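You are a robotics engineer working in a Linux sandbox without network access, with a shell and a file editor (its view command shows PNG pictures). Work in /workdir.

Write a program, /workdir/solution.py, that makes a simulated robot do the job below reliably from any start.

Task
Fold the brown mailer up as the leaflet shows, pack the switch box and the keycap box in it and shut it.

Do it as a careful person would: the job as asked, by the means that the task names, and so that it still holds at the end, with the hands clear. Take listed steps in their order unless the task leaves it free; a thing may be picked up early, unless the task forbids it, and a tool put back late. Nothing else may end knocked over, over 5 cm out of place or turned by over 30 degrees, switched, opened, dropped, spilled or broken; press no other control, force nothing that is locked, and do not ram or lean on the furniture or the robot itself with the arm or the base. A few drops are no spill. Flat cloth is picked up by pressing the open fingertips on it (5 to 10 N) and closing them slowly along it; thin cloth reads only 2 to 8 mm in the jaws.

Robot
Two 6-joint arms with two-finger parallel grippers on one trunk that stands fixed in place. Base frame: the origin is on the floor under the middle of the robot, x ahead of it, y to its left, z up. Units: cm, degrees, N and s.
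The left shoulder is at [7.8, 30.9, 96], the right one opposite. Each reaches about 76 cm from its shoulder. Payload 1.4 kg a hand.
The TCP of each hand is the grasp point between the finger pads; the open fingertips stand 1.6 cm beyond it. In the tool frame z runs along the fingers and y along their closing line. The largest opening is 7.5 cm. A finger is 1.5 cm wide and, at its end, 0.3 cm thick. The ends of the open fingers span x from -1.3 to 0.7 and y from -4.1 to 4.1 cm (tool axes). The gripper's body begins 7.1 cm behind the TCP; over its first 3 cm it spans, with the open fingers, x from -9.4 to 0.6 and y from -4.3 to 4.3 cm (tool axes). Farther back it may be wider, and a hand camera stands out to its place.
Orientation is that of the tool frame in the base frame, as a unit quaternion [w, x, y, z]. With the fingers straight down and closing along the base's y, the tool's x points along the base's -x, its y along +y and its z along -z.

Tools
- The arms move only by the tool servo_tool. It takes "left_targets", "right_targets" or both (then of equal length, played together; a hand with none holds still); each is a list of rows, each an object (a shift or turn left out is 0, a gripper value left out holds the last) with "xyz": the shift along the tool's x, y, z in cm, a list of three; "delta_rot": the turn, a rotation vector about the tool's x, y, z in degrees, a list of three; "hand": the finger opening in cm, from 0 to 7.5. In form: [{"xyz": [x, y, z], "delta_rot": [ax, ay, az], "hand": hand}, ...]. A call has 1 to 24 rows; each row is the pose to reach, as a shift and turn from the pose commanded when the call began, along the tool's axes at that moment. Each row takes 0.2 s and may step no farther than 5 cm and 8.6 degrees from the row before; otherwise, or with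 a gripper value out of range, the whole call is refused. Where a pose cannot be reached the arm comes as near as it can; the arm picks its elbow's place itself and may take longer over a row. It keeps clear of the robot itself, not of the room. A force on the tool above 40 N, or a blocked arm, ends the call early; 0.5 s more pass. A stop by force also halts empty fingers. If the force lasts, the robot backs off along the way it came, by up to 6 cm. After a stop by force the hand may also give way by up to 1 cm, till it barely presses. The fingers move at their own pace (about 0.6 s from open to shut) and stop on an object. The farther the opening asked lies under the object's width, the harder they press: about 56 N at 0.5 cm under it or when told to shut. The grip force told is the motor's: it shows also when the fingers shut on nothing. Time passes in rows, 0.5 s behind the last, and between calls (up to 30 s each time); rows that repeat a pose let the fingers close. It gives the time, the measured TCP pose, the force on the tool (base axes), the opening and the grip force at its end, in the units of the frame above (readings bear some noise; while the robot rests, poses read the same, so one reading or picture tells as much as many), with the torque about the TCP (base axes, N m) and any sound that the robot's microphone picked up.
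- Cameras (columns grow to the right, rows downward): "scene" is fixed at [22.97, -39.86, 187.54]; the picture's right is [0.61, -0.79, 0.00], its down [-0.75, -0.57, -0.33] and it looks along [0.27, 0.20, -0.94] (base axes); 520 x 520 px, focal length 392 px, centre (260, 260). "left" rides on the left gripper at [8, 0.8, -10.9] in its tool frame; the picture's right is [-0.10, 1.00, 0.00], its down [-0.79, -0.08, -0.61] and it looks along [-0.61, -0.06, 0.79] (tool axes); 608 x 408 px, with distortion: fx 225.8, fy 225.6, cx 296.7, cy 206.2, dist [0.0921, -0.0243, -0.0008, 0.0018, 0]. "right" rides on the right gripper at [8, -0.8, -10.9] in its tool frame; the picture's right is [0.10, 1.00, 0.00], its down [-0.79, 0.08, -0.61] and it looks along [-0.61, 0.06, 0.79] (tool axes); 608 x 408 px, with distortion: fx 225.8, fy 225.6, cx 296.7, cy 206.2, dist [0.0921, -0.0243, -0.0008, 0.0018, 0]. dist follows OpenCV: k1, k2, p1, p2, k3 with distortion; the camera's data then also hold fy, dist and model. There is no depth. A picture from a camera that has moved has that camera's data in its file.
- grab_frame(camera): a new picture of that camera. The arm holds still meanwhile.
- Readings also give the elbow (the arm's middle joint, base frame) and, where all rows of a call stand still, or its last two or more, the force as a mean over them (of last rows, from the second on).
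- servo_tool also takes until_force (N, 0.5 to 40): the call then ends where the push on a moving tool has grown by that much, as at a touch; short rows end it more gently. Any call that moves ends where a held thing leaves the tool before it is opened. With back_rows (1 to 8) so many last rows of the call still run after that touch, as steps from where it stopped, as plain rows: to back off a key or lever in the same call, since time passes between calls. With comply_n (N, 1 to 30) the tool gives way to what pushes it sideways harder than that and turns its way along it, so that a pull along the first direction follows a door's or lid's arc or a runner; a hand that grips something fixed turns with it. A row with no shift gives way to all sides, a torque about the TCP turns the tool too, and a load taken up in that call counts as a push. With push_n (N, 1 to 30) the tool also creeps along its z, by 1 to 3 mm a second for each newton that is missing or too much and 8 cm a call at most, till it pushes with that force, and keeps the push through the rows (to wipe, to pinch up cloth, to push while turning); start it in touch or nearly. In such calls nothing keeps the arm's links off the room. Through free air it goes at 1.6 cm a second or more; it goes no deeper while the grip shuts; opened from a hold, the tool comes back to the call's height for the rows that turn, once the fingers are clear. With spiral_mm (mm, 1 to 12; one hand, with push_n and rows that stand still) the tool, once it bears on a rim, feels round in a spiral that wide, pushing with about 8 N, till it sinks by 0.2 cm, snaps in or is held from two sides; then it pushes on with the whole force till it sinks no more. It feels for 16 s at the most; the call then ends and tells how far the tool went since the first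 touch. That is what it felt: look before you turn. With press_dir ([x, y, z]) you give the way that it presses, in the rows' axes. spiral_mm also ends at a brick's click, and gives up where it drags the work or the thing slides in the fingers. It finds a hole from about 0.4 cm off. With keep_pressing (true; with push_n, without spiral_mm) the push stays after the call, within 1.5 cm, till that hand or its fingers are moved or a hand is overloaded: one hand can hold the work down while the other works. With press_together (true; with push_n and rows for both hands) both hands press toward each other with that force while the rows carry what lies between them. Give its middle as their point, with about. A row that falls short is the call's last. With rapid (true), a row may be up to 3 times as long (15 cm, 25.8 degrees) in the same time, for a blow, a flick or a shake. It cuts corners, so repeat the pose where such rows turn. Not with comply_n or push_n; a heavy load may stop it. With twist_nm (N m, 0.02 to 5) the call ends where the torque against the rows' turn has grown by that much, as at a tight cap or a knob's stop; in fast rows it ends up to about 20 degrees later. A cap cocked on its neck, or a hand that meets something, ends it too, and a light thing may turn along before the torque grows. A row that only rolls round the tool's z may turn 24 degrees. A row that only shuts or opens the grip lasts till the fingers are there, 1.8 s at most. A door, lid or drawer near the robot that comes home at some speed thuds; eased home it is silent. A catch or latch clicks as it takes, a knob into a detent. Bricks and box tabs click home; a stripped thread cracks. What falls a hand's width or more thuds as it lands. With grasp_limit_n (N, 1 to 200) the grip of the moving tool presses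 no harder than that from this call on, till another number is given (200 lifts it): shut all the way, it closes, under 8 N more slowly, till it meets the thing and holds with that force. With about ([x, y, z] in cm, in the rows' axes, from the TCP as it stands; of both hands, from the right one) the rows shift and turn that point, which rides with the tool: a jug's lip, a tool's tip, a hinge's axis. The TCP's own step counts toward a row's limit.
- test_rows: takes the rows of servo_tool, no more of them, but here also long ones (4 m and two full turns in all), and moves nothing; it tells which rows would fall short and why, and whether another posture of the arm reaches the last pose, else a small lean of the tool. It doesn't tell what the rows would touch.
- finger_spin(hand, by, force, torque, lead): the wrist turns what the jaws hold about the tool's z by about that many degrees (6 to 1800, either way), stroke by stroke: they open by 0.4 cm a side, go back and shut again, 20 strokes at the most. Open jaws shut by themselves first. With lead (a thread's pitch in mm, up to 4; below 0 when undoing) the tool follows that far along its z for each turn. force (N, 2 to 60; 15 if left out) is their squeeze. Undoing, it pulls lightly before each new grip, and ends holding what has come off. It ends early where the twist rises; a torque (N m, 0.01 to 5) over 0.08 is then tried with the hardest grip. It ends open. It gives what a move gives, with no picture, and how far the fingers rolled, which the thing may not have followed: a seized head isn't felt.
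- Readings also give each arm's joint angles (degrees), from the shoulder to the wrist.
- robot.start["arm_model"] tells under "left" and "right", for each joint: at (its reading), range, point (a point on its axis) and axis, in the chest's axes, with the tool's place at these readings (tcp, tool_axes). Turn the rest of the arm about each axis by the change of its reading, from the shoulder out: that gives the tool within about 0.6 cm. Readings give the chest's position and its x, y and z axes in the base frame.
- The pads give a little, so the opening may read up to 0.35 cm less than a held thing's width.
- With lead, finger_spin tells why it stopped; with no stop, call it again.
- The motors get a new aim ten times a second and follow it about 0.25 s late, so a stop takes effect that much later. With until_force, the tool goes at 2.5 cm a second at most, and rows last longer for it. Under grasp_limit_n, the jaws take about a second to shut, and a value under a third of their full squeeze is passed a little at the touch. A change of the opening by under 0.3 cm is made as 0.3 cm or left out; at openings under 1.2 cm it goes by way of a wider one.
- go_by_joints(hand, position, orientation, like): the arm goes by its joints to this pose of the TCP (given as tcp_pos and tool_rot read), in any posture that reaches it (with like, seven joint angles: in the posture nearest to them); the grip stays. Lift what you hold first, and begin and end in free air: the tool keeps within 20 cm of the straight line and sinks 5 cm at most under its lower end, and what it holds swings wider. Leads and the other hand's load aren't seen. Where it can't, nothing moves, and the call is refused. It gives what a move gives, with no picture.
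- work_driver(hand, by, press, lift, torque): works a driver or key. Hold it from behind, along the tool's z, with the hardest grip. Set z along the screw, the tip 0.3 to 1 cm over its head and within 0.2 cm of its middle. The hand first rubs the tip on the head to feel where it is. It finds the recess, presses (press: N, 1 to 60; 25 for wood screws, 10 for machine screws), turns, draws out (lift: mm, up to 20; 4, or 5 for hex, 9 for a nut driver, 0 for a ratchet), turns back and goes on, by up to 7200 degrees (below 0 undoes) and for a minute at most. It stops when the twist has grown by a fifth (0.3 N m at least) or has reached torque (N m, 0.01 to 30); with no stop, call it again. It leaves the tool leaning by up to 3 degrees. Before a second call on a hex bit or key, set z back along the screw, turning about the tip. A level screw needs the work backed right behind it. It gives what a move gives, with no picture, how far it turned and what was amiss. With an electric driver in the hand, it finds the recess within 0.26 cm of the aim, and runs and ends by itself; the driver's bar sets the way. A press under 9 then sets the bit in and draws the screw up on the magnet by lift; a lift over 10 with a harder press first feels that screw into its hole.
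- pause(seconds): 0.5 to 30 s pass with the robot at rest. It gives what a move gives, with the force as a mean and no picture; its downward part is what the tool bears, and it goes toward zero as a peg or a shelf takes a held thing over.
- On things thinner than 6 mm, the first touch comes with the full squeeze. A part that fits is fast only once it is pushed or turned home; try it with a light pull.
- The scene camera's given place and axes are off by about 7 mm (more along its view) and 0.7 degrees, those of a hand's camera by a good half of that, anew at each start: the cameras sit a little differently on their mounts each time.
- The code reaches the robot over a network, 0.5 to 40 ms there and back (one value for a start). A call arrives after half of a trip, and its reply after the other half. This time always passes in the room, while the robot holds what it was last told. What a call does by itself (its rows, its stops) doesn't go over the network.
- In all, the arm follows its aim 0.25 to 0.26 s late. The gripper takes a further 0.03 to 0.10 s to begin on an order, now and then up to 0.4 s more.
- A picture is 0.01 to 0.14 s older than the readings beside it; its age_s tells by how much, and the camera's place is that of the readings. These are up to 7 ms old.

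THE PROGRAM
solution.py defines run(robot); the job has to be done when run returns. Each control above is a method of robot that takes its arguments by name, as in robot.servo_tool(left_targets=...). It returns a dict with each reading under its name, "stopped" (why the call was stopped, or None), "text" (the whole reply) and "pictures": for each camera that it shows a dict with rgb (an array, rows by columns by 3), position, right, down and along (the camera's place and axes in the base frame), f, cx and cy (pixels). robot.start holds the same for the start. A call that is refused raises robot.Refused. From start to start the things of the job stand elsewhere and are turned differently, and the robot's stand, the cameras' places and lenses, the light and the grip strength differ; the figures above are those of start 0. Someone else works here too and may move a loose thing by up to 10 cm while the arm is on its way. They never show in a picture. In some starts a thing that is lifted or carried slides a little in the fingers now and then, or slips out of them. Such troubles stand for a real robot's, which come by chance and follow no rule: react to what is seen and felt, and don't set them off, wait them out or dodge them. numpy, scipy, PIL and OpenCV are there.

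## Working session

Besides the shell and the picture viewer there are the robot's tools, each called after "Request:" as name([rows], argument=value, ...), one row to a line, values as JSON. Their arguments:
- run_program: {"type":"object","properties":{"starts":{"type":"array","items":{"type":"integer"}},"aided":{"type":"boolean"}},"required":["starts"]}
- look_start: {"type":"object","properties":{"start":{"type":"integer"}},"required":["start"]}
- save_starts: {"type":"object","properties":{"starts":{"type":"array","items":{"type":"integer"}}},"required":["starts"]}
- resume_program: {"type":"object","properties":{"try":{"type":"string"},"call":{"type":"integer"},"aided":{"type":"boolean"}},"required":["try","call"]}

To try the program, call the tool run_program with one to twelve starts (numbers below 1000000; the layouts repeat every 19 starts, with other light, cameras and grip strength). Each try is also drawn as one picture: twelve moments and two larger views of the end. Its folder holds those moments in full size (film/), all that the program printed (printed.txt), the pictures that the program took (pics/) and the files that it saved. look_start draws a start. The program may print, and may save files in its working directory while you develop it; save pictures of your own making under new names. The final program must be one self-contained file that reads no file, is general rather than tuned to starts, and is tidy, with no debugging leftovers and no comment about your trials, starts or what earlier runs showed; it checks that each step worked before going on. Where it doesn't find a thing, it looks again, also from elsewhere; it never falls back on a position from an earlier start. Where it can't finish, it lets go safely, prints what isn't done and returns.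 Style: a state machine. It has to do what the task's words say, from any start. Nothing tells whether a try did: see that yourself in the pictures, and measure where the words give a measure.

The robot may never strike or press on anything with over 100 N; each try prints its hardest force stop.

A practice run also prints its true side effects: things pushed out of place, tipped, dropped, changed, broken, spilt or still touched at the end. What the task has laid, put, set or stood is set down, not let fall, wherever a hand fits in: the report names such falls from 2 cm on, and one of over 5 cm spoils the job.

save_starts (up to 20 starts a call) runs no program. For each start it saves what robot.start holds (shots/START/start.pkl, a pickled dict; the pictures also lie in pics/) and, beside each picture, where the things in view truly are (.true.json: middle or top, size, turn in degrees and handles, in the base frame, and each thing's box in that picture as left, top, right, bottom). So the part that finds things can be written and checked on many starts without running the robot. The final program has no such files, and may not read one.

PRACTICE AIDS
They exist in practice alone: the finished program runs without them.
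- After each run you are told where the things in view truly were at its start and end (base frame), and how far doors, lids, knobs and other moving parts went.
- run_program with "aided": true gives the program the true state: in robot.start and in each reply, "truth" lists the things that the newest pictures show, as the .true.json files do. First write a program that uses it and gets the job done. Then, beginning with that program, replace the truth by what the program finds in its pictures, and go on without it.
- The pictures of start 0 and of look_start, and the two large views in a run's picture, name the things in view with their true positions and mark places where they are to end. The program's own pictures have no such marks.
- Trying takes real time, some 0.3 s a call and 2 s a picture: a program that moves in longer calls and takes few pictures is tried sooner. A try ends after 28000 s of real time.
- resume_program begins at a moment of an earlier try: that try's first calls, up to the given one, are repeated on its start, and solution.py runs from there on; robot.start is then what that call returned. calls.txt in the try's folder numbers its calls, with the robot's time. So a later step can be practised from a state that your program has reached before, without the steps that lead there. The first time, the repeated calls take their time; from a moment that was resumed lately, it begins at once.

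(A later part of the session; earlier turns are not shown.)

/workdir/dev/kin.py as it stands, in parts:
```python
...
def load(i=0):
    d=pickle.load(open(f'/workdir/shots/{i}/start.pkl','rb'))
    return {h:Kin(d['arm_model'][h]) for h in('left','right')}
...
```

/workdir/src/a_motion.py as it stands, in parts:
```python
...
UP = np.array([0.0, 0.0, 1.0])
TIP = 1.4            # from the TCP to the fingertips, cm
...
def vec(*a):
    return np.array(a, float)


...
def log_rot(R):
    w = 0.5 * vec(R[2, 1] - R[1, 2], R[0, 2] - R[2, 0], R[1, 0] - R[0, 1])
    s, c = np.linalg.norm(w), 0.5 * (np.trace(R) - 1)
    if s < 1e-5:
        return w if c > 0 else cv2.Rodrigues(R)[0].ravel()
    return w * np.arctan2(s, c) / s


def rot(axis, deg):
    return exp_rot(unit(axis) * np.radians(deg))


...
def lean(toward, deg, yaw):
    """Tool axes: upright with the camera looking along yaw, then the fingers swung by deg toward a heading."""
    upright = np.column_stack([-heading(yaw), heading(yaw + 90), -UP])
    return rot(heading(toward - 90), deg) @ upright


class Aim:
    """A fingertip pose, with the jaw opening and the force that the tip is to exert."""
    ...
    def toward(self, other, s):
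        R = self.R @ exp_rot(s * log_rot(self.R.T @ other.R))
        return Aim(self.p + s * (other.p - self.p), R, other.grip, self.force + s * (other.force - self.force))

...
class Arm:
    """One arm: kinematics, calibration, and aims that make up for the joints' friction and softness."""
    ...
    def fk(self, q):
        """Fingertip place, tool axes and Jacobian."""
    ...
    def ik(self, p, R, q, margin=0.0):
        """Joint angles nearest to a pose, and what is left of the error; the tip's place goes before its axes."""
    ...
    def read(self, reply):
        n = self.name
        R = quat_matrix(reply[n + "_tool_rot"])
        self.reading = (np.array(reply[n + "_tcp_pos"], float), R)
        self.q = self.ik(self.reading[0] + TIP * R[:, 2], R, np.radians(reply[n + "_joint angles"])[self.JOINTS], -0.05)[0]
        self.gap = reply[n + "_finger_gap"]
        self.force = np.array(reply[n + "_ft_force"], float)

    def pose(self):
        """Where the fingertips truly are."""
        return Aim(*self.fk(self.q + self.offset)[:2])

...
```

View /workdir/tmp/a.png

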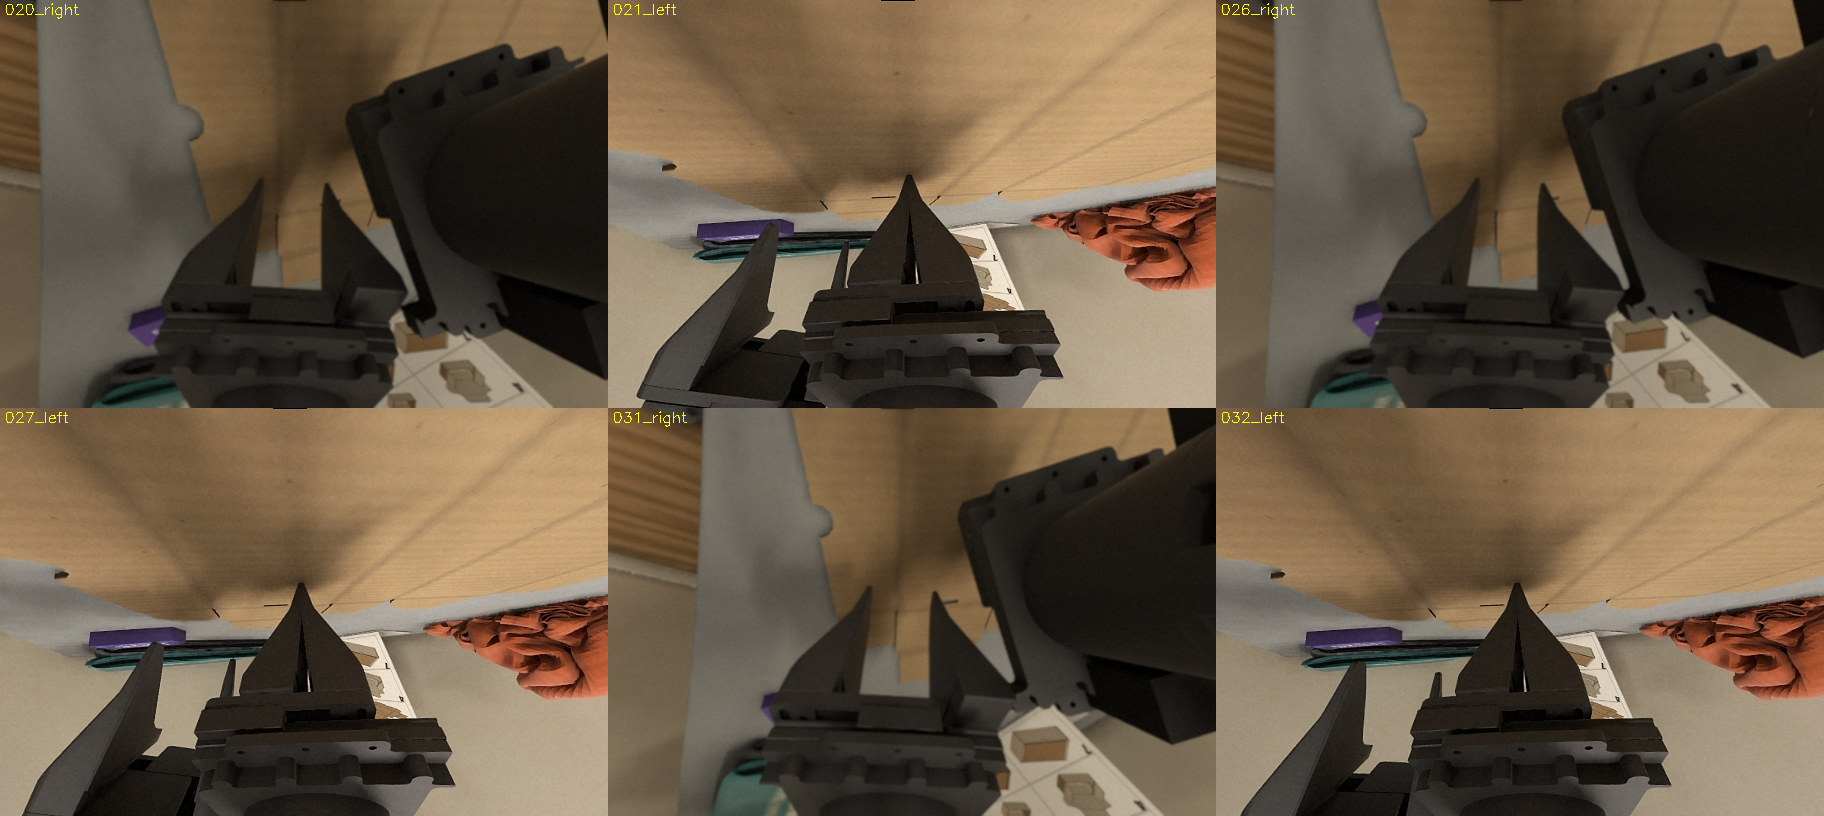

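```bash
cd /workdir && ls -la . dev src && cat src/a_motion.py
```

```text
.:
total 52
drwxr-xr-x  9 agent agent  4096 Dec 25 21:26 .
drwxr-xr-x 22 root  root   4096 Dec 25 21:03 ..
drwxr-xr-x  2 agent agent  4096 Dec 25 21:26 dev
drwxr-xr-x  2 agent agent  4096 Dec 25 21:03 pics
drwxr-xr-x 13 agent agent  4096 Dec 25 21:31 runs
drwxr-xr-x 21 agent agent  4096 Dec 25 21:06 shots
-rw-r--r--  1 agent agent 13972 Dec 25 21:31 solution.py
drwxr-xr-x  2 agent agent  4096 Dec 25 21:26 src
drwxr-xr-x  3 agent agent  4096 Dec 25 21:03 start0
drwxr-xr-x  3 agent agent  4096 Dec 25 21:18 tmp

dev:
total 48
drwxr-xr-x 2 agent agent 4096 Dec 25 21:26 .
drwxr-xr-x 9 agent agent 4096 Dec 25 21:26 ..
-rw-r--r-- 1 agent agent 3833 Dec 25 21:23 base.py
-rw-r--r-- 1 agent agent 1051 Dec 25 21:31 e1.py
-rw-r--r-- 1 agent agent 1570 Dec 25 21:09 kin.py
-rw-r--r-- 1 agent agent 3224 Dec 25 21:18 kinc.py
-rwxr-xr-x 1 agent agent  281 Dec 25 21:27 mk
-rw-r--r-- 1 agent agent 1666 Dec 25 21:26 mock.py
-rw-r--r-- 1 agent agent 2984 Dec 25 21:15 model0.py
-rw-r--r-- 1 agent agent  728 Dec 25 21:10 mont.py
-rwxr-xr-x 1 agent agent  182 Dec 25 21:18 see
-rw-r--r-- 1 agent agent 3291 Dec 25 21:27 xp.py

src:
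total 20
drwxr-xr-x 2 agent agent 4096 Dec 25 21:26 .
drwxr-xr-x 9 agent agent 4096 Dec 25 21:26 ..
-rw-r--r-- 1 agent agent 9630 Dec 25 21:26 a_motion.py
import numpy as np
import cv2

HANDS = ("left", "right")
UP = np.array([0.0, 0.0, 1.0])
TIP = 1.4            # from the TCP to the fingertips, cm


# ---------------------------------------------------------------- geometry

def vec(*a):
    return np.array(a, float)


def unit(v):
    v = np.asarray(v, float)
    return v / np.linalg.norm(v)


def exp_rot(v):
    return cv2.Rodrigues(np.asarray(v, float))[0]


def log_rot(R):
    w = 0.5 * vec(R[2, 1] - R[1, 2], R[0, 2] - R[2, 0], R[1, 0] - R[0, 1])
    s, c = np.linalg.norm(w), 0.5 * (np.trace(R) - 1)
    if s < 1e-5:
        return w if c > 0 else cv2.Rodrigues(R)[0].ravel()
    return w * np.arctan2(s, c) / s


def rot(axis, deg):
    return exp_rot(unit(axis) * np.radians(deg))


def square(R):
    u, _, vt = np.linalg.svd(R)
    return u @ vt


def quat_matrix(q):
    w, x, y, z = unit(q)
    return np.array([[1 - 2 * (y * y + z * z), 2 * (x * y - w * z), 2 * (x * z + w * y)],
                     [2 * (x * y + w * z), 1 - 2 * (x * x + z * z), 2 * (y * z - w * x)],
                     [2 * (x * z - w * y), 2 * (y * z + w * x), 1 - 2 * (x * x + y * y)]])


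def heading(deg):
    return vec(np.cos(np.radians(deg)), np.sin(np.radians(deg)), 0)


def wrap(deg):
    return (deg + 180) % 360 - 180


def lean(toward, deg, yaw):
    """Tool axes: upright with the camera looking along yaw, then the fingers swung by deg toward a heading."""
    upright = np.column_stack([-heading(yaw), heading(yaw + 90), -UP])
    return rot(heading(toward - 90), deg) @ upright


class Aim:
    """A fingertip pose, with the jaw opening and the force that the tip is to exert."""

    def __init__(self, p, R, grip=None, force=(0, 0, 0)):
        self.p, self.R, self.grip, self.force = np.array(p, float), R, grip, np.array(force, float)

    def toward(self, other, s):
        R = self.R @ exp_rot(s * log_rot(self.R.T @ other.R))
        return Aim(self.p + s * (other.p - self.p), R, other.grip, self.force + s * (other.force - self.force))

    def shifted(self, d, grip=None, force=(0, 0, 0)):
        return Aim(self.p + d, self.R, grip, force)


# ---------------------------------------------------------------- arms

class Blocked(Exception):
    """A move ended early."""


class Arm:
    """One arm: kinematics, calibration, and aims that make up for the joints' friction and softness."""

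    PLAY = np.radians([0.32, 0.85, 0.6, 0.5, 0.42, 0.42])       # lag of a moving joint behind its aim
    STIFFNESS = vec(80, 80, 80, 10, 10, 10) * 100               # N cm / rad
    JOINTS = [0, 1, 3, 4, 5, 6]

    def __init__(self, name, start):
        model, k = start["arm_model"][name], self.JOINTS
        chest = np.array(start["chest position"], float)
        self.name = name
        self.home = np.radians(model["at"])[k]
        self.limits = np.radians(model["range"])[k]
        self.points = np.array(model["point"])[k] + chest
        self.axes = np.array([unit(a) for a in np.array(model["axis"])[k]])
        self.R0 = square(np.array(model["tool_axes"]).T)
        self.p0 = np.array(model["tcp"]) + chest + TIP * self.R0[:, 2]
        self.offset = np.zeros(6)        # true joint angles less the read ones
        self.read(start)
        self.resync()

    def fk(self, q):
        """Fingertip place, tool axes and Jacobian."""
        R, t, points, axes = np.eye(3), np.zeros(3), np.empty((6, 3)), np.empty((6, 3))
        for i in range(6):
            points[i], axes[i] = R @ self.points[i] + t, R @ self.axes[i]
            r = exp_rot(self.axes[i] * (q[i] - self.home[i]))
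            t, R = t + R @ (self.points[i] - r @ self.points[i]), R @ r
        p = R @ self.p0 + t
        return p, R @ self.R0, np.vstack([np.cross(axes, p - points).T, axes.T])

    def ik(self, p, R, q, margin=0.0):
        """Joint angles nearest to a pose, and what is left of the error; the tip's place goes before its axes."""
        weight = vec(1, 1, 1, 6, 6, 6)
        low, high = self.limits[:, 0] + margin, self.limits[:, 1] - margin
        low[2] += 3 * margin
        for _ in range(40):
            here, axes, J = self.fk(q)
            e, J = weight * np.r_[p - here, log_rot(R @ axes.T)], weight[:, None] * J
            step = np.linalg.solve(J.T @ J + 0.3 * np.eye(6), J.T @ e)
            free = ~((q <= low) & (step < 0) | (q >= high) & (step > 0))
            if not free.all():
                J = J * free
                step = np.linalg.solve(J.T @ J + 0.3 * np.eye(6), J.T @ e)
            q = np.clip(q + step * min(1.0, 0.4 / (np.abs(step).max() + 1e-12)), low, high)
            if np.abs(step).max() < 1e-4:
                break
        return q, np.linalg.norm(e)

    def read(self, reply):
        n = self.name
        R = quat_matrix(reply[n + "_tool_rot"])
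        self.reading = (np.array(reply[n + "_tcp_pos"], float), R)
        self.q = self.ik(self.reading[0] + TIP * R[:, 2], R, np.radians(reply[n + "_joint angles"])[self.JOINTS], -0.05)[0]
        self.gap = reply[n + "_finger_gap"]
        self.force = np.array(reply[n + "_ft_force"], float)

    def pose(self):
        """Where the fingertips truly are."""
        return Aim(*self.fk(self.q + self.offset)[:2])

    def resync(self):
        self.sent = self.reading
        self.goal, self.q_goal = self.pose(), self.q.copy()
        self.lead, self.bias = np.zeros(6), np.zeros(6)

    def command(self, aim):
        """The TCP pose to send so that the fingertips get to aim."""
        q = self.ik(aim.p, aim.R, self.q_goal + self.offset, np.radians(5))[0] - self.offset
        self.lead = np.clip(self.lead + 6 * (q - self.q_goal), -self.PLAY, self.PLAY)
        self.goal, self.q_goal = aim, q
        load = self.fk(q)[2][:3].T @ aim.force / self.STIFFNESS
        p, R, _ = self.fk(np.clip(q + self.lead + self.bias + load, self.limits[:, 0] + 0.03, self.limits[:, 1] - 0.03))
        return p - TIP * R[:, 2], R

    def miss(self):
        return self.fk(self.q_goal + self.offset)[0] - self.pose().p

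    def correct(self):
        """Lean each joint's aim toward what is left of its error."""
        e = self.q_goal - self.q
        off = np.abs(e) > np.radians(0.1)
        pulling = self.lead * np.sign(e) > 0.7 * self.PLAY
        self.bias = np.clip(self.bias + 0.8 * e * (off & pulling), -0.1, 0.1)
        self.lead = np.where(off, np.sign(e) * self.PLAY, self.lead)


class Rig:
    """Both arms, moved along paths of fingertip aims."""

    def __init__(self, robot):
        self.robot, self.reply = robot, robot.start
        self.arms = {h: Arm(h, robot.start) for h in HANDS}

    def take(self, reply):
        self.reply = reply
        for arm in self.arms.values():
            arm.read(reply)

    def move(self, paths, speed=18.0, **options):
        """Play the hands' paths together, point by point; speed in cm/s."""
        paths = {h: p if isinstance(p, list) else [p] for h, p in paths.items()}
        rows = {h: [] for h in paths}
        for k in range(max(map(len, paths.values()))):
            legs = {h: (self.arms[h].goal, p[min(k, len(p) - 1)]) for h, p in paths.items()}
            count = max(max(np.linalg.norm(b.p - a.p) / (0.2 * speed), np.linalg.norm(log_rot(a.R.T @ b.R)) / 0.11,
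                            np.linalg.norm(b.force - a.force) / 2.0, 1) for a, b in legs.values())
            count = int(np.ceil(count - 1e-6))
            for i in range(1, count + 1):
                for h, (a, b) in legs.items():
                    rows[h].append((*self.arms[h].command(a.toward(b, i / count)), b.grip))
        self.send(rows, options)

    def send(self, rows, options):
        rows = self.subdivide(rows)
        for first in range(0, len(next(iter(rows.values()))), 24):
            targets = {}
            for h, line in rows.items():
                p0, R0 = self.arms[h].sent
                targets[h + "_targets"] = [
                    {"xyz": (R0.T @ (p - p0)).tolist(), "delta_rot": np.degrees(log_rot(R0.T @ R)).tolist(),
                     **({} if grip is None else {"hand": float(grip)})} for p, R, grip in line[first:first + 24]]
                self.arms[h].sent = line[first:first + 24][-1][:2]
            self.take(self.robot.servo_tool(**targets, **options))
            if self.reply["stopped"] or "out of reach" in self.reply["text"]:
                for h in rows:
                    self.arms[h].resync()
                raise Blocked(self.reply["stopped"] or
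                              next(line for line in self.reply["text"].split("\n") if "out of reach" in line))

    def subdivide(self, rows):
        """Split the rows that step farther than the servo allows."""
        last = {h: Aim(*self.arms[h].sent) for h in rows}
        out = {h: [] for h in rows}
        for step in zip(*rows.values()):
            aims = {h: Aim(*row) for h, row in zip(rows, step)}
            count = int(1 + max(max(np.linalg.norm(a.p - last[h].p) / 4.7, np.linalg.norm(log_rot(last[h].R.T @ a.R)) / 0.14)
                                for h, a in aims.items()))
            for h, a in aims.items():
                out[h] += [(b.p, b.R, b.grip) for b in (last[h].toward(a, (i + 1) / count) for i in range(count))]
            last = aims
        return out

    def settle(self, hands, within=0.15, tries=3):
        """Bring the hands onto their aims by what the readings tell."""
        for _ in range(tries):
            off = [self.arms[h] for h in hands if np.linalg.norm(self.arms[h].miss()) > within]
            if not off:
                return
            for arm in off:
                arm.correct()
            self.move({arm.name: arm.goal for arm in off})
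```

```bash
cd /workdir && cat dev/xp.py && cat dev/e1.py && cat dev/mk && cat dev/see && cat dev/mock.py
```

```text
import pickle
LOG=open('log.txt','w')
def log(*a): print(*a,file=LOG,flush=True)
np.set_printoptions(suppress=True,linewidth=200)
SHORT={'front wall':'F','back wall':'B','lid':'Lid','tuck flap':'T','left outer wall':'Lo','left wall top':'Lt','left inner wall':'Li','right outer wall':'Ro','right wall top':'Rt','right inner wall':'Ri','left front ear':'LFe','right front ear':'RFe','left back ear':'LBe','right back ear':'RBe','left lid wing':'Lw','right lid wing':'Rw'}
def tsum(tr):
    s=''
    for t in tr or []:
        if t['name']=='brown mailer': s=f"M{t['centre'][0]},{t['centre'][1]},{t['centre'][2]} {t['yaw']+90:.0f} t{t['tilt']} "+s
        elif t['name'][13:] in SHORT and abs(t['now'])>.6: s+=f"{SHORT[t['name'][13:]]}={t['now']:.0f} "
    return s
class Spy:
    def __init__(s,r,n=0): s.r=r; s.n=n; s.start=r.start; s.Refused=r.Refused; s.truth=r.start.get('truth')
    def __getattr__(s,k):
        f=getattr(s.r,k)
        def g(**a):
            s.n+=1; r=f(**a); s.truth=r.get('truth') or s.truth
            odd=[l for l in r['text'].split('\n') if not l.startswith(('left_','right_','time_s','chest','left joints allow','right joints allow','stops so far','taken'))]
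            if odd: log('  call',s.n,odd)
            return r
        return g
def mkarm(d):
    a=Arm.__new__(Arm); a.__dict__.update(d); a.goal=Aim(**d['goal']); return a
class X:
    """experiment helper working in the mailer's frame"""
    def __init__(s,robot,dq=None,state=None):
        s.spy=Spy(robot)
        if state:
            st=pickle.loads(state); s.g=Rig.__new__(Rig); s.g.robot=s.spy; s.g.arms={h:mkarm(d) for h,d in st['arms'].items()}; s.g.reply=robot.start; s.spy.n=st['n']; s.M=st['M']
        else:
            s.g=Rig(s.spy)
            for h in HANDS: s.g.arms[h].offset=np.radians(dq[h]); s.g.arms[h].resync()
            s.frame()
    def save(s,tag):
        pickle.dump({'arms':{h:dict(vars(a),goal=vars(a.goal)) for h,a in s.g.arms.items()},'n':s.spy.n,'M':s.M},open(tag+'.st','wb')); log('SAVED',tag,'call',s.spy.n)
    def frame(s):
        for t in s.spy.truth or []:
            if t['name']=='brown mailer': s.M=(rot(UP,t['yaw']+90),vec(*t['centre'][:2],74))
    def W(s,a): return Aim(s.M[0]@a.p+s.M[1],s.M[0]@a.R,a.grip,s.M[0]@a.force)
    def mv(s,l=None,r=None,speed=18,settle='',**k):
        P={h:[s.W(a) for a in (p if isinstance(p,list) else [p])] for h,p in (('left',l),('right',r)) if p is not None}
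        try: s.g.move(P,speed,**k)
        except Blocked: pass
        for h in P:
            a=s.g.arms[h]; p,R,_=a.fk(a.q_goal+a.offset); e=np.degrees(np.linalg.norm(log_rot(R.T@a.goal.R)))
            if e>3: log('UNREACH',h,round(e),np.degrees(a.q_goal).round())
        if settle: s.g.settle([h for h in HANDS if h[0] in settle])
    def st(s,tag='',hands='lr'):
        o=f'{tag} #{s.spy.n}'
        for h in HANDS:
            if h[0] in hands:
                a=s.g.arms[h]; o+=f" {h[0]}:{(s.M[0].T@(a.pose().p-s.M[1])).round(2)} e{(s.M[0].T@-a.miss()).round(1)} F{(s.M[0].T@a.force).round(0)}"
        log(o,tsum(s.spy.truth))
    def snap(s,*cams):
        for c in cams:
            r=s.spy.grab_frame(camera={'l':'left','r':'right','s':'scene'}[c])
DQ18={'left':[0.26,-0.05,0.83,-0.55,2.01,1.95],'right':[-0.17,1.52,-1.62,2.05,1.13,3.12]}
def run(robot):
    x=X(robot,DQ18)
    RL=lean(-75,40,-75)
    x.mv(l=Aim((0,20,12),RL,0),r=Aim(vec(-14,-8,12),lean(0,12,-90),7.5))
    H=vec(3.5,-2,.4)
    x.mv(l=Aim(H+UP,RL,0),settle='l')
    x.mv(l=[Aim(H,RL),Aim(H,RL,None,(0,0,-15))],speed=2)
    for ln,N,g in [(4,7,4)]:
        x.frame(); log('VAR',ln,N,g)
        RR=lean(0,ln,-90); o=(g/2+.3)*RR[:,1]*np.sign(RR[0,1])   # from the heel to the middle
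        P=lambda u,z,f=(0,0,0),gr=None: Aim(vec(u,-3,z)+o,RR,gr,f)
        x.mv(r=P(-12,3,gr=g)); x.mv(r=P(-11.7,1),settle='r'); x.snap('r')
        x.mv(r=[P(-11.7,0),P(-11.7,0,(0,0,-1.5))],speed=2)
        x.mv(r=[P(-11.2,0,(1,0,-1.5)),P(-11.2,0,(N,0,-1.5))],l=Aim(H,RL,None,(-N/2,0,-15)),speed=1); x.st('c')
        for th in [0,3,6,9,12,16,20,25,30,40]:
            c,s=np.cos(np.radians(th)),np.sin(np.radians(th))
            x.mv(r=[P(-5.45-5.75*c,5.75*s,(N*c+s,0,-N*s+c*min(1,th/6)))],speed=2); x.st(f'd{th}','r')
            if th in(9,20,40): x.snap('r','l')
        x.mv(r=[P(-13,3.5),P(-13,6)],speed=6); x.st('e','r')
    x.st()
#!/bin/bash
# mk exp [statefile]
cd /workdir; cat src/a_motion.py dev/xp.py > solution.py
if [ -n "$2" ]; then python3 -c "print('STATE=',open('$2','rb').read())" >> solution.py; fi
cat dev/$1.py >> solution.py;  python3 dev/mock.py 18 && grep -E "UNREACH" tmp/mock/log.txt | head
#!/bin/bash
cd /workdir; R=$(ls -d runs/* | tail -1); cut -c1-220 $R/log.txt | tail -${3:-60}; python3 dev/mont.py ${2:-3} ${4:-1} $(ls $R/pics/*.png | grep -v 000_ | tail -${1:-6})
import sys,pickle,os,runpy,numpy as np
sys.path.insert(0,'/workdir/dev')
from kin import *
class Refused(Exception): pass
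class Mock:
    Refused=Refused
    def __init__(s,i):
        s.start=pickle.load(open(f'/workdir/shots/{i}/start.pkl','rb')); s.K=load(i); s.q={h:s.K[h].at.copy() for h in s.K}; s.g={h:7.5 for h in s.K}; import json; s.start['truth']=json.load(open(f'/workdir/shots/{i}/pics/000_scene.true.json'))['things']
    def rep(s,text=''):
        d={'stopped':None,'text':text,'pictures':{},'time_s':0}
        for h in s.K:
            p,R,_,_=s.K[h].fk(s.q[h]); q=Rot.from_matrix(R).as_quat()
            d.update({h+'_tcp_pos':list(p),h+'_tool_rot':[q[3],*q[:3]],h+'_joint angles':list(np.insert(s.q[h],2,0)),h+'_ft_force':[0,0,0],h+'_torque':[0,0,0],h+'_finger_gap':s.g[h],h+'_grip_force':0})
        return d
    def servo_tool(s,**k):
        text=''
        for h in s.K:
            rows=k.get(h+'_targets')
            if not rows: continue
            assert len(rows)<=24
            p,R,_,_=s.K[h].fk(s.q[h])
            for r in rows:
                q,e=s.K[h].ik(p+R@r['xyz'],R@Rot.from_rotvec(np.radians(r['delta_rot'])).as_matrix(),s.q[h]); s.q[h]=q; s.g[h]=r.get('hand',s.g[h])
                if e>.3: text=f'{h} hand out of reach {q.round(0)}'; break
        return s.rep(text)
    def pause(s,**k): return s.rep()
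    def test_rows(s,**k): return s.rep('every row is in reach')
    def grab_frame(s,camera): return {'pictures':{camera:s.start['pictures'][camera]},'text':'taken'}
os.makedirs('/workdir/tmp/mock',exist_ok=True); os.chdir('/workdir/tmp/mock')
runpy.run_path('/workdir/solution.py')['run'](Mock(int(sys.argv[1])))
```

View /workdir/start0/pics/000_scene.png

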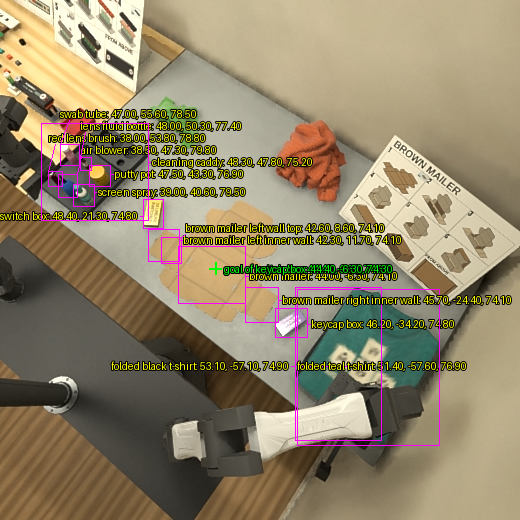

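```bash
cd /workdir && ls runs/012_start18 runs/012_start18/pics; cat dev/model0.py; cat shots/18/pics/000_scene.true.json | head -c 6000
```

```text
runs/012_start18:
calls.txt
film
film.png
log.txt
pics
printed.txt
solution.py

runs/012_start18/pics:
000_left.json
000_left.png
000_right.json
000_right.png
000_scene.json
000_scene.png
012_right.json
012_right.png
020_right.json
020_right.png
021_left.json
021_left.png
026_right.json
026_right.png
027_left.json
027_left.png
031_right.json
031_right.png
032_left.json
032_left.png
import numpy as np, cv2
from scipy.spatial.transform import Rotation as Rot
def project(cam,P,R=None,t=None):
    R=np.column_stack([cam['right'],cam['down'],cam['along']]) if R is None else R
    t=cam['position'] if t is None else t
    c=(P-t)@R; z=np.maximum(c[...,2],1e-3); x=c[...,0]/z; y=c[...,1]/z
    ok=c[...,2]>1
    if 'dist' in cam:
        k1,k2,p1,p2,k3=cam['dist']; r=x*x+y*y; ok&=r<2.6; r=np.minimum(r,2.6); s=1+k1*r+k2*r*r
        x,y=x*s+2*p1*x*y+p2*(r+2*x*x),y*s+p1*(r+2*y*y)+2*p2*x*y
    return np.stack([cam['cx']+cam['f']*x,cam['cy']+cam.get('fy',cam['f'])*y],-1),ok
HALF=[(-9.9,0),(-10.2,.7),(-10.9,1),(-10.9,8.5),(-10.75,8.5),(-10.75,11),(-9.2,13.3),(-5.8,13.3),(-5.5,13),(-5.5,8.7),(-5.15,8.85),(-5.15,14.62),(-4.8,14.62),(-4.75,20.95),(4.75,20.95),(4.8,14.62),(5.15,14.62),(5.15,8.85),(5.5,8.7),(5.5,13),(5.8,13.3),(9.2,13.3),(10.75,11),(10.75,8.5),(11,8),(11.9,9.6),(13.5,11.3),(15.8,12.65),(18.3,12.65),(20.2,7.75),(20.93,7.75),(20.93,7.3),(24.5,7.2),(25.6,6.7),(26.05,5.7),(26.05,0)]
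OUT=np.array(HALF+[(u,-v) for u,v in HALF[-2:0:-1]])
def samples(poly,step=.3):
    P=[];N=[]
    for a,b in zip(poly,np.roll(poly,-1,0)):
        L=np.linalg.norm(b-a); n=int(L/step)
        if L<.8: continue
        d=(b-a)/L
        for s in (np.arange(n)+.5)/n: P.append(a+s*(b-a)); N.append((-d[1],d[0]))
    return np.array(P),np.array(N)
def chroma(rgb):
    f=cv2.GaussianBlur(rgb.astype('f4'),(0,0),.7)
    return (f[...,0]-f[...,2])
def fitflat(cam,M,out=OUT,h=.2):
    R=Rot.from_matrix(np.column_stack([cam['right'],cam['down'],cam['along']])).as_matrix(); t=np.array(cam['position'])
    P,N=samples(out); P3=np.c_[P,np.full(len(P),h)]@M[0].T+M[1]; N3=np.c_[N,np.zeros(len(P))]@M[0].T
    C=chroma(cam['rgb']); G=cam['rgb'].astype('f4').mean(2)
    for rng in [40,30,20,12,8,5,3,3]:
        x,ok=project(cam,P3,R,t); x2,_=project(cam,P3+.05*np.cross(N3,(0,0,1)),R,t); x3,_=project(cam,P3+.05*N3,R,t)
        d=x2-x; n=np.c_[-d[:,1],d[:,0]]; n/=np.linalg.norm(n,axis=1)[:,None]+1e-9; n*=np.sign(((x3-x)*n).sum(1))[:,None]
        s=np.arange(-rng-2,rng+2.1,.5); X=(x[:,None]+s[None,:,None]*n[:,None]).astype('f4')
        pr=cv2.remap(C,X[...,0],X[...,1],cv2.INTER_LINEAR,borderValue=np.nan)
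        gr=np.nan_to_num(pr[:,:-4]-pr[:,4:]); k=(gr*np.exp(-.5*(s[2:-2]/rng)**2)).argmax(1); i=np.arange(len(k))
        k=np.clip(k,1,gr.shape[1]-2); a,b,c=gr[i,k-1],gr[i,k],gr[i,k+1]
        off=s[2:-2][k]+.5*np.clip(.5*(a-c)/(a-2*b+c-1e-6),-1,1); good=ok&(b>15)
        tgt=x+off[:,None]*n
        for it in range(4):
            f=lambda dd:((project(cam,P3,Rot.from_rotvec(dd[3:]).as_matrix()@R,t+dd[:3])[0]-tgt)*n).sum(1)[good]
            r=f(np.zeros(6)); J=np.column_stack([(f(e*1e-4)-r)/1e-4 for e in np.eye(6)])
            w=1/(1+(r/(rng/4))**2)**2
            dd=-np.linalg.solve(J.T@(J*w[:,None])+np.diag([1,1,1,300,300,300])*rng,J.T@(w*r))
            R=Rot.from_rotvec(dd[3:]).as_matrix()@R; t=t+dd[:3]
    return R,t,good.sum(),np.median(np.abs(r))
{"time_s": 0.0, "things": [{"name": "brown mailer", "centre": [46.7, -5.1, 74.1], "size": [17.6, 10.3, 0.3], "yaw": -65.0, "tilt": 0, "foot_top_z": [74.0, 74.3], "box": [212, 290, 276, 372]}, {"name": "switch box", "centre": [43.2, 23.0, 74.8], "size": [9.0, 4.6, 1.7], "yaw": 169.0, "tilt": 0, "foot_top_z": [74.0, 75.7], "box": [174, 444, 235, 481]}, {"name": "brown mailer inside", "top": [47.1, -4.9, 74.3], "size": [13.2, 7.6], "yaw": -65.0}, {"name": "keycap box", "centre": [44.4, -28.8, 74.8], "size": [8.5, 4.0, 1.7], "yaw": -149.0, "tilt": 0, "foot_top_z": [74.0, 75.7], "box": [268, 230, 312, 255]}, {"name": "screen spray", "centre": [44.0, 45.6, 79.5], "size": [3.0, 3.0, 10.2], "yaw": -90.0, "tilt": 0, "foot_top_z": [74.4, 84.6]}, {"name": "air blower", "centre": [43.5, 52.3, 79.8], "size": [4.0, 4.0, 10.8], "yaw": -90.0, "tilt": 0, "foot_top_z": [74.4, 85.2]}, {"name": "red lens brush", "centre": [43.0, 58.8, 78.8], "size": [2.0, 2.0, 8.9], "yaw": -90.0, "tilt": 0, "foot_top_z": [74.4, 83.3]}, {"name": "putty pot",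 "centre": [52.5, 48.3, 76.9], "size": [5.0, 5.0, 5.0], "yaw": -90.0, "tilt": 0, "foot_top_z": [74.4, 79.4]}, {"name": "folded teal t-shirt", "centre": [56.4, -52.6, 76.9], "size": [28.6, 37.2, 2.0], "yaw": -89.0, "tilt": 0, "foot_top_z": [76.0, 77.9], "box": [188, 112, 353, 208]}, {"name": "lens fluid bottle", "centre": [53.0, 55.3, 77.4], "size": [1.6, 1.6, 6.1], "yaw": -90.0, "tilt": 0, "foot_top_z": [74.4, 80.5]}, {"name": "folded black t-shirt", "centre": [58.1, -52.1, 74.9], "size": [28.6, 37.2, 2.0], "yaw": -91.0, "tilt": 0, "foot_top_z": [73.6, 76.2], "box": [186, 134, 351, 217]}, {"name": "cleaning caddy", "centre": [53.3, 52.8, 75.2], "size": [20.6, 30.6, 2.4], "yaw": -90.0, "tilt": 0, "foot_top_z": [74.0, 76.4]}, {"name": "brown mailer left inner wall", "centre": [39.2, 11.3, 74.1], "handles": [[38.3, 13.2, 74.1]], "moves": "turns", "axis": [0.91, 0.42, 0.0], "pivot": [40.3, 8.8, 74.1], "now": -0.0, "shut_open": [90.0, 0.0], "box": [223, 398, 282, 435]}, {"name": "brown mailer left wall top", "centre": [40.5, 8.5, 74.1], "moves": "turns", "axis": [0.91, 0.42, 0.0], "pivot": [40.6, 8.2, 74.1], "now": -0.0, "shut_open": [90.0, 0.0], "box": [223, 395, 279, 404]}, {"name": "brown mailer right front ear", "centre": [44.1, -18.2, 74.1], "handles": [[45.1, -19.6, 74.1]], "moves": "turns", "axis": [-0.91, -0.42, 0.0], "pivot": [42.9, -16.2, 74.1], "now": -0.0, "shut_open": [90.0, 0.0], "box": [263, 271, 292, 291]}]}
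```

```bash
cd /workdir && sed -i 's/(0,0,-15)/(0,0,-11)/; s/(-N\/2,0,-15)/(-N\/2,0,-11)/; s/\[(4,7,4)\]/[(4,6,4)]/' dev/e1.py && dev/mk e1
```

```text
(no output)
```

Request:
run_program(starts=[18], aided=true)

```text
start 18: the program ran to its end; ended at 26 s after 29 calls; force stops 0; side effects: mailer is still touched; picture: runs/013_start18/film.png
truly, at the start (base frame, cm): brown mailer middle [46.7, -5.1, 74.1], turned -65.0 degrees; switch box middle [43.2, 23.0, 74.8], turned 169.0 degrees; brown mailer inside top [47.1, -4.9, 74.3], turned -65.0 degrees; keycap box middle [44.4, -28.8, 74.8], turned -149.0 degrees; screen spray middle [44.0, 45.6, 79.5], turned -90.0 degrees; air blower middle [43.5, 52.3, 79.8], turned -90.0 degrees; red lens brush middle [43.0, 58.8, 78.8], turned -90.0 degrees; putty pot middle [52.5, 48.3, 76.9], turned -90.0 degrees; folded teal t-shirt middle [56.4, -52.6, 76.9], turned -89.0 degrees; lens fluid bottle middle [53.0, 55.3, 77.4], turned -90.0 degrees; folded black t-shirt middle [58.1, -52.1, 74.9], turned -91.0 degrees; cleaning caddy middle [53.3, 52.8, 75.2], turned -90.0 degrees; brown mailer left inner wall middle [39.2, 11.3, 74.1], turned to -0.0 degrees (shut 90.0, open 0.0); brown mailer left wall top middle [40.5, 8.5, 74.1], turned to -0.0 degrees (shut 90.0, open 0.0); brown mailer right front ear middle [44.1, -18.2, 74.1], turned to -0.0 degrees (shut 90.0, open 0.0)
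truly, at the end (base frame, cm): brown mailer middle [48.8, -4.1, 74.2], turned -64.0 degrees; switch box middle [43.2, 23.0, 74.8], turned 169.0 degrees; brown mailer inside top [49.2, -3.9, 74.3], turned -64.0 degrees; keycap box middle [44.4, -28.8, 74.8], turned -149.0 degrees; brown mailer back wall middle [56.0, -0.5, 74.1], turned to 0.0 degrees (shut 90.0, open 0.0); brown mailer front wall middle [41.6, -7.6, 74.2], turned to -0.1 degrees (shut 90.0, open 0.0); brown mailer right outer wall middle [54.0, -14.6, 74.2], turned to -0.0 degrees (shut 90.0, open 0.0); brown mailer right back ear middle [60.7, -10.1, 74.2], turned to 0.0 degrees (shut 90.0, open 0.0); brown mailer right front ear middle [46.5, -17.2, 74.2], turned to 0.0 degrees (shut 90.0, open 0.0); brown mailer right wall top middle [55.5, -17.5, 74.2], turned to 0.0 degrees (shut 90.0, open 0.0); brown mailer left outer wall middle [43.6, 6.5, 74.2], turned to 0.0 degrees (shut 90.0, open 0.0); brown mailer left back ear middle [51.1, 9.1, 74.2], turned to 0.0 degrees (shut 90.0, open 0.0); brown mailer lid middle [63.1, 3.1, 74.1], turned to 0.0 degrees (shut 90.0, open 0.0); brown mailer left front ear middle [36.9, 2.0, 74.2], turned to 0.0 degrees (shut 90.0, open 0.0); brown mailer right inner wall middle [56.9, -20.3, 74.2], turned to 0.0 degrees (shut 90.0, open 0.0); brown mailer left wall top middle [42.1, 9.4, 74.2], turned to 0.0 degrees (shut 90.0, open 0.0)
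truly, parts that move: brown mailer left inner wall turns from 90 (shut) to 0 (open) degrees: -0 at the start, -0 to -0 on the way, -0 at the end; brown mailer left wall top turns from 90 (shut) to 0 (open) degrees: -0 at the start, -0 to -0 on the way, 0 at the end; brown mailer right front ear turns from 90 (shut) to 0 (open) degrees: -0 at the start, -0 to -0 on the way, 0 at the end; brown mailer left outer wall turns from 90 (shut) to 0 (open) degrees: -0 at the start, -0 to -0 on the way, 0 at the end; brown mailer front wall turns from 90 (shut) to 0 (open) degrees: 0 at the start, -0.1 to 0 on the way, -0.1 at the end; brown mailer left front ear turns from 90 (shut) to 0 (open) degrees: -0 at the start, -0 to -0 on the way, 0 at the end; brown mailer left back ear turns from 90 (shut) to 0 (open) degrees: 0 at the start, 0 to 0 on the way, 0 at the end; brown mailer right outer wall turns from 90 (shut) to 0 (open) degrees: -0 at the start, -0 to -0 on the way, -0 at the end
```

```bash
cd /workdir && dev/see 6 3
```

```text
VAR 4 6 4
  call 12 ['stopped in row 6 (left hand): the arm was blocked (hand on something outside); the commanded pose is now the measured one']
c #12 l:[ 3.71 -2.66  0.9 ] e[0. 0. 0.] F[ 1. -1.  0.] r:[-9.18 -2.93  0.08] e[0. 0. 0.] F[ 0. -0. -1.] M46.7,-5.2,74.2 25 t0 
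d0 #13 r:[-3.77 -3.38  1.72] e[ 5.1 -0.4  1.6] F[-1. -1. -2.] M48.8,-4.1,74.2 26 t0 
d3 #14 r:[-3.42 -3.39  2.31] e[ 5.5 -0.4  1.8] F[-1. -0. -2.] M48.8,-4.1,74.2 26 t0 
d6 #15 r:[-2.9  -3.41  2.86] e[ 6.  -0.4  2.1] F[-1.  1. -3.] M48.8,-4.1,74.2 26 t0 
d9 #16 r:[-2.92 -3.41  2.93] e[ 5.9 -0.4  1.9] F[-0.  0. -2.] M48.8,-4.1,74.2 26 t0 
d12 #19 r:[-2.82 -3.47  3.29] e[ 6.  -0.5  1.9] F[ 0.  1. -2.] M48.8,-4.1,74.2 26 t0 
d16 #20 r:[-3.15 -3.48  3.47] e[ 5.5 -0.5  1.7] F[ 0.  0. -2.] M48.8,-4.1,74.2 26 t0 
d20 #21 r:[-3.16 -3.41  3.68] e[ 5.4 -0.4  1.5] F[ 0. -0. -3.] M48.8,-4.1,74.2 26 t0 
d25 #24 r:[-3.09 -3.42  4.04] e[ 5.3 -0.4  1.4] F[-1.  0. -1.] M48.8,-4.1,74.2 26 t0 
d30 #25 r:[-3.09 -3.48  4.37] e[ 5.  -0.5  1.3] F[-1.  0. -1.] M48.8,-4.1,74.2 26 t0 
d40 #26 r:[-3.36 -3.56  4.76] e[ 4.2 -0.6  0.9] F[-3. -1. -2.] M48.8,-4.1,74.2 26 t0 
e #29 r:[-10.42  -3.45   5.99] e[ 0.3 -0.4 -0.2] F[-0.  0. -4.] M48.8,-4.1,74.2 26 t0 
 #29 l:[ 3.52 -2.44  0.71] e[-0.2  0.2 -0.2] F[-0.  1.  0.] r:[-10.42  -3.45   5.99] e[ 0.3 -0.4 -0.2] F[-0.  0. -4.] M48.8,-4.1,74.2 26 t0 
```

```bash
cd /workdir && cat runs/012_start18/log.txt | head -8; cat runs/013_start18/calls.txt | head -16; cat > tmp/t.py <<'E'
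import pickle,numpy as np
exec(open('/workdir/src/a_motion.py').read())
st=pickle.load(open('/workdir/shots/18/start.pkl','rb'))
M=(rot(UP,25),vec(46.7,-5.1,74))
for h,p,R,Fs in [('left',(3.5,-2,.4),lean(-75,40,-75),[(0,0,-11),(-3,0,-11),(0,0,-15),(0,0,-13)]),('right',(-9,-3,0),lean(0,4,-90),[(6,0,-1.5),(5,0,0),(0,0,-10)])]:
    a=Arm(h,st)
    q=a.home
    for s in np.linspace(0,1,20):
        g=a.pose().toward(Aim(M[0]@p+M[1],M[0]@R),s); q=a.ik(g.p,g.R,q)[0]
    P,RR,J=a.fk(q)
    for F in Fs:
        dq=J[:3].T@(M[0]@F)/a.STIFFNESS
        P2,R2,_=a.fk(q+dq)
        print(h,F,np.degrees(dq).round(1),'tcp off',np.linalg.norm(P2-TIP*R2[:,2]-P+TIP*RR[:,2]).round(2),'rot',np.degrees(np.linalg.norm(log_rot(R2@RR.T))).round(1))
E
python3 tmp/t.py
```

```text
  call 4 ['stopped in row 11 (left hand): the arm was blocked (hand on something outside); the commanded pose is now the measured one']
VAR 4 7 4
  call 12 ['stopped in row 11 (left hand): the arm was blocked (hand on something outside); the commanded pose is now the measured one']
c #12 l:[ 3.65 -2.35  0.68] e[0. 0. 0.] F[1. 1. 2.] r:[-9.14 -3.08  0.09] e[0. 0. 0.] F[ 0. -0. -1.] M46.7,-5.2,74.1 25 t0 
d0 #13 r:[-3.2  -3.29  2.16] e[ 5.7 -0.3  2. ] F[ 2. -1. -2.] M49.3,-3.9,74.1 27 t0 F=1 
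d3 #14 r:[-2.62 -3.35  2.69] e[ 6.3 -0.3  2.2] F[-0.  0. -2.] M49.3,-3.9,74.1 27 t0 F=1 
d6 #15 r:[-2.14 -3.37  3.37] e[ 6.7 -0.4  2.6] F[ 6.  1. -3.] M49.3,-3.9,74.1 27 t0 F=1 
d9 #16 r:[-2.08 -3.33  3.53] e[ 6.8 -0.3  2.5] F[ 1. -0. -3.] M49.3,-3.9,74.1 27 t0 F=1 
1 2.8 s servo_tool
2 4.7 s servo_tool
3 5.5 s servo_tool
4 6.2 s servo_tool
5 6.9 s servo_tool
6 9.2 s servo_tool
7 10.5 s servo_tool
8 11.3 s servo_tool
9 12.0 s servo_tool
10 12.0 s grab_frame
11 13.3 s servo_tool
12 15.6 s servo_tool
13 16.7 s servo_tool
14 17.4 s servo_tool
15 18.1 s servo_tool
16 18.8 s servo_tool
left (0, 0, -11) [ 0.   4.3  2.6  8.   0.9 -0. ] tcp off 9.29 rot 15.0
left (-3, 0, -11) [ 1.1  4.6  3.   9.8 -1.9  0.7] tcp off 10.59 rot 17.7
left (0, 0, -15) [ 0.   5.9  3.6 10.9  1.3 -0. ] tcp off 12.54 rot 20.4
left (0, 0, -13) [ 0.   5.1  3.1  9.4  1.1 -0. ] tcp off 10.92 rot 17.7
right (6, 0, -1.5) [-0.1 -0.6 -1.6 -8.6  0.1  1.5] tcp off 5.25 rot 10.9
right (5, 0, 0) [-0.1 -0.8 -1.5 -7.3 -0.2  1.3] tcp off 4.73 rot 9.7
right (0, 0, -10) [ 0.   2.6  1.4  0.9  2.6 -0.2] tcp off 3.35 rot 5.5
```

```bash
cd /workdir && sed -i 's/,l=Aim(H,RL,None,(-N\/2,0,-11))//; s/RL=lean(-75,40,-75)/RL=lean(-75,33,-75)/; s/Aim(H,RL,None,(0,0,-11))\]/Aim(H,RL,None,(-1,0,-12))]/' dev/e1.py && dev/mk e1
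```

```text
(no output)
```

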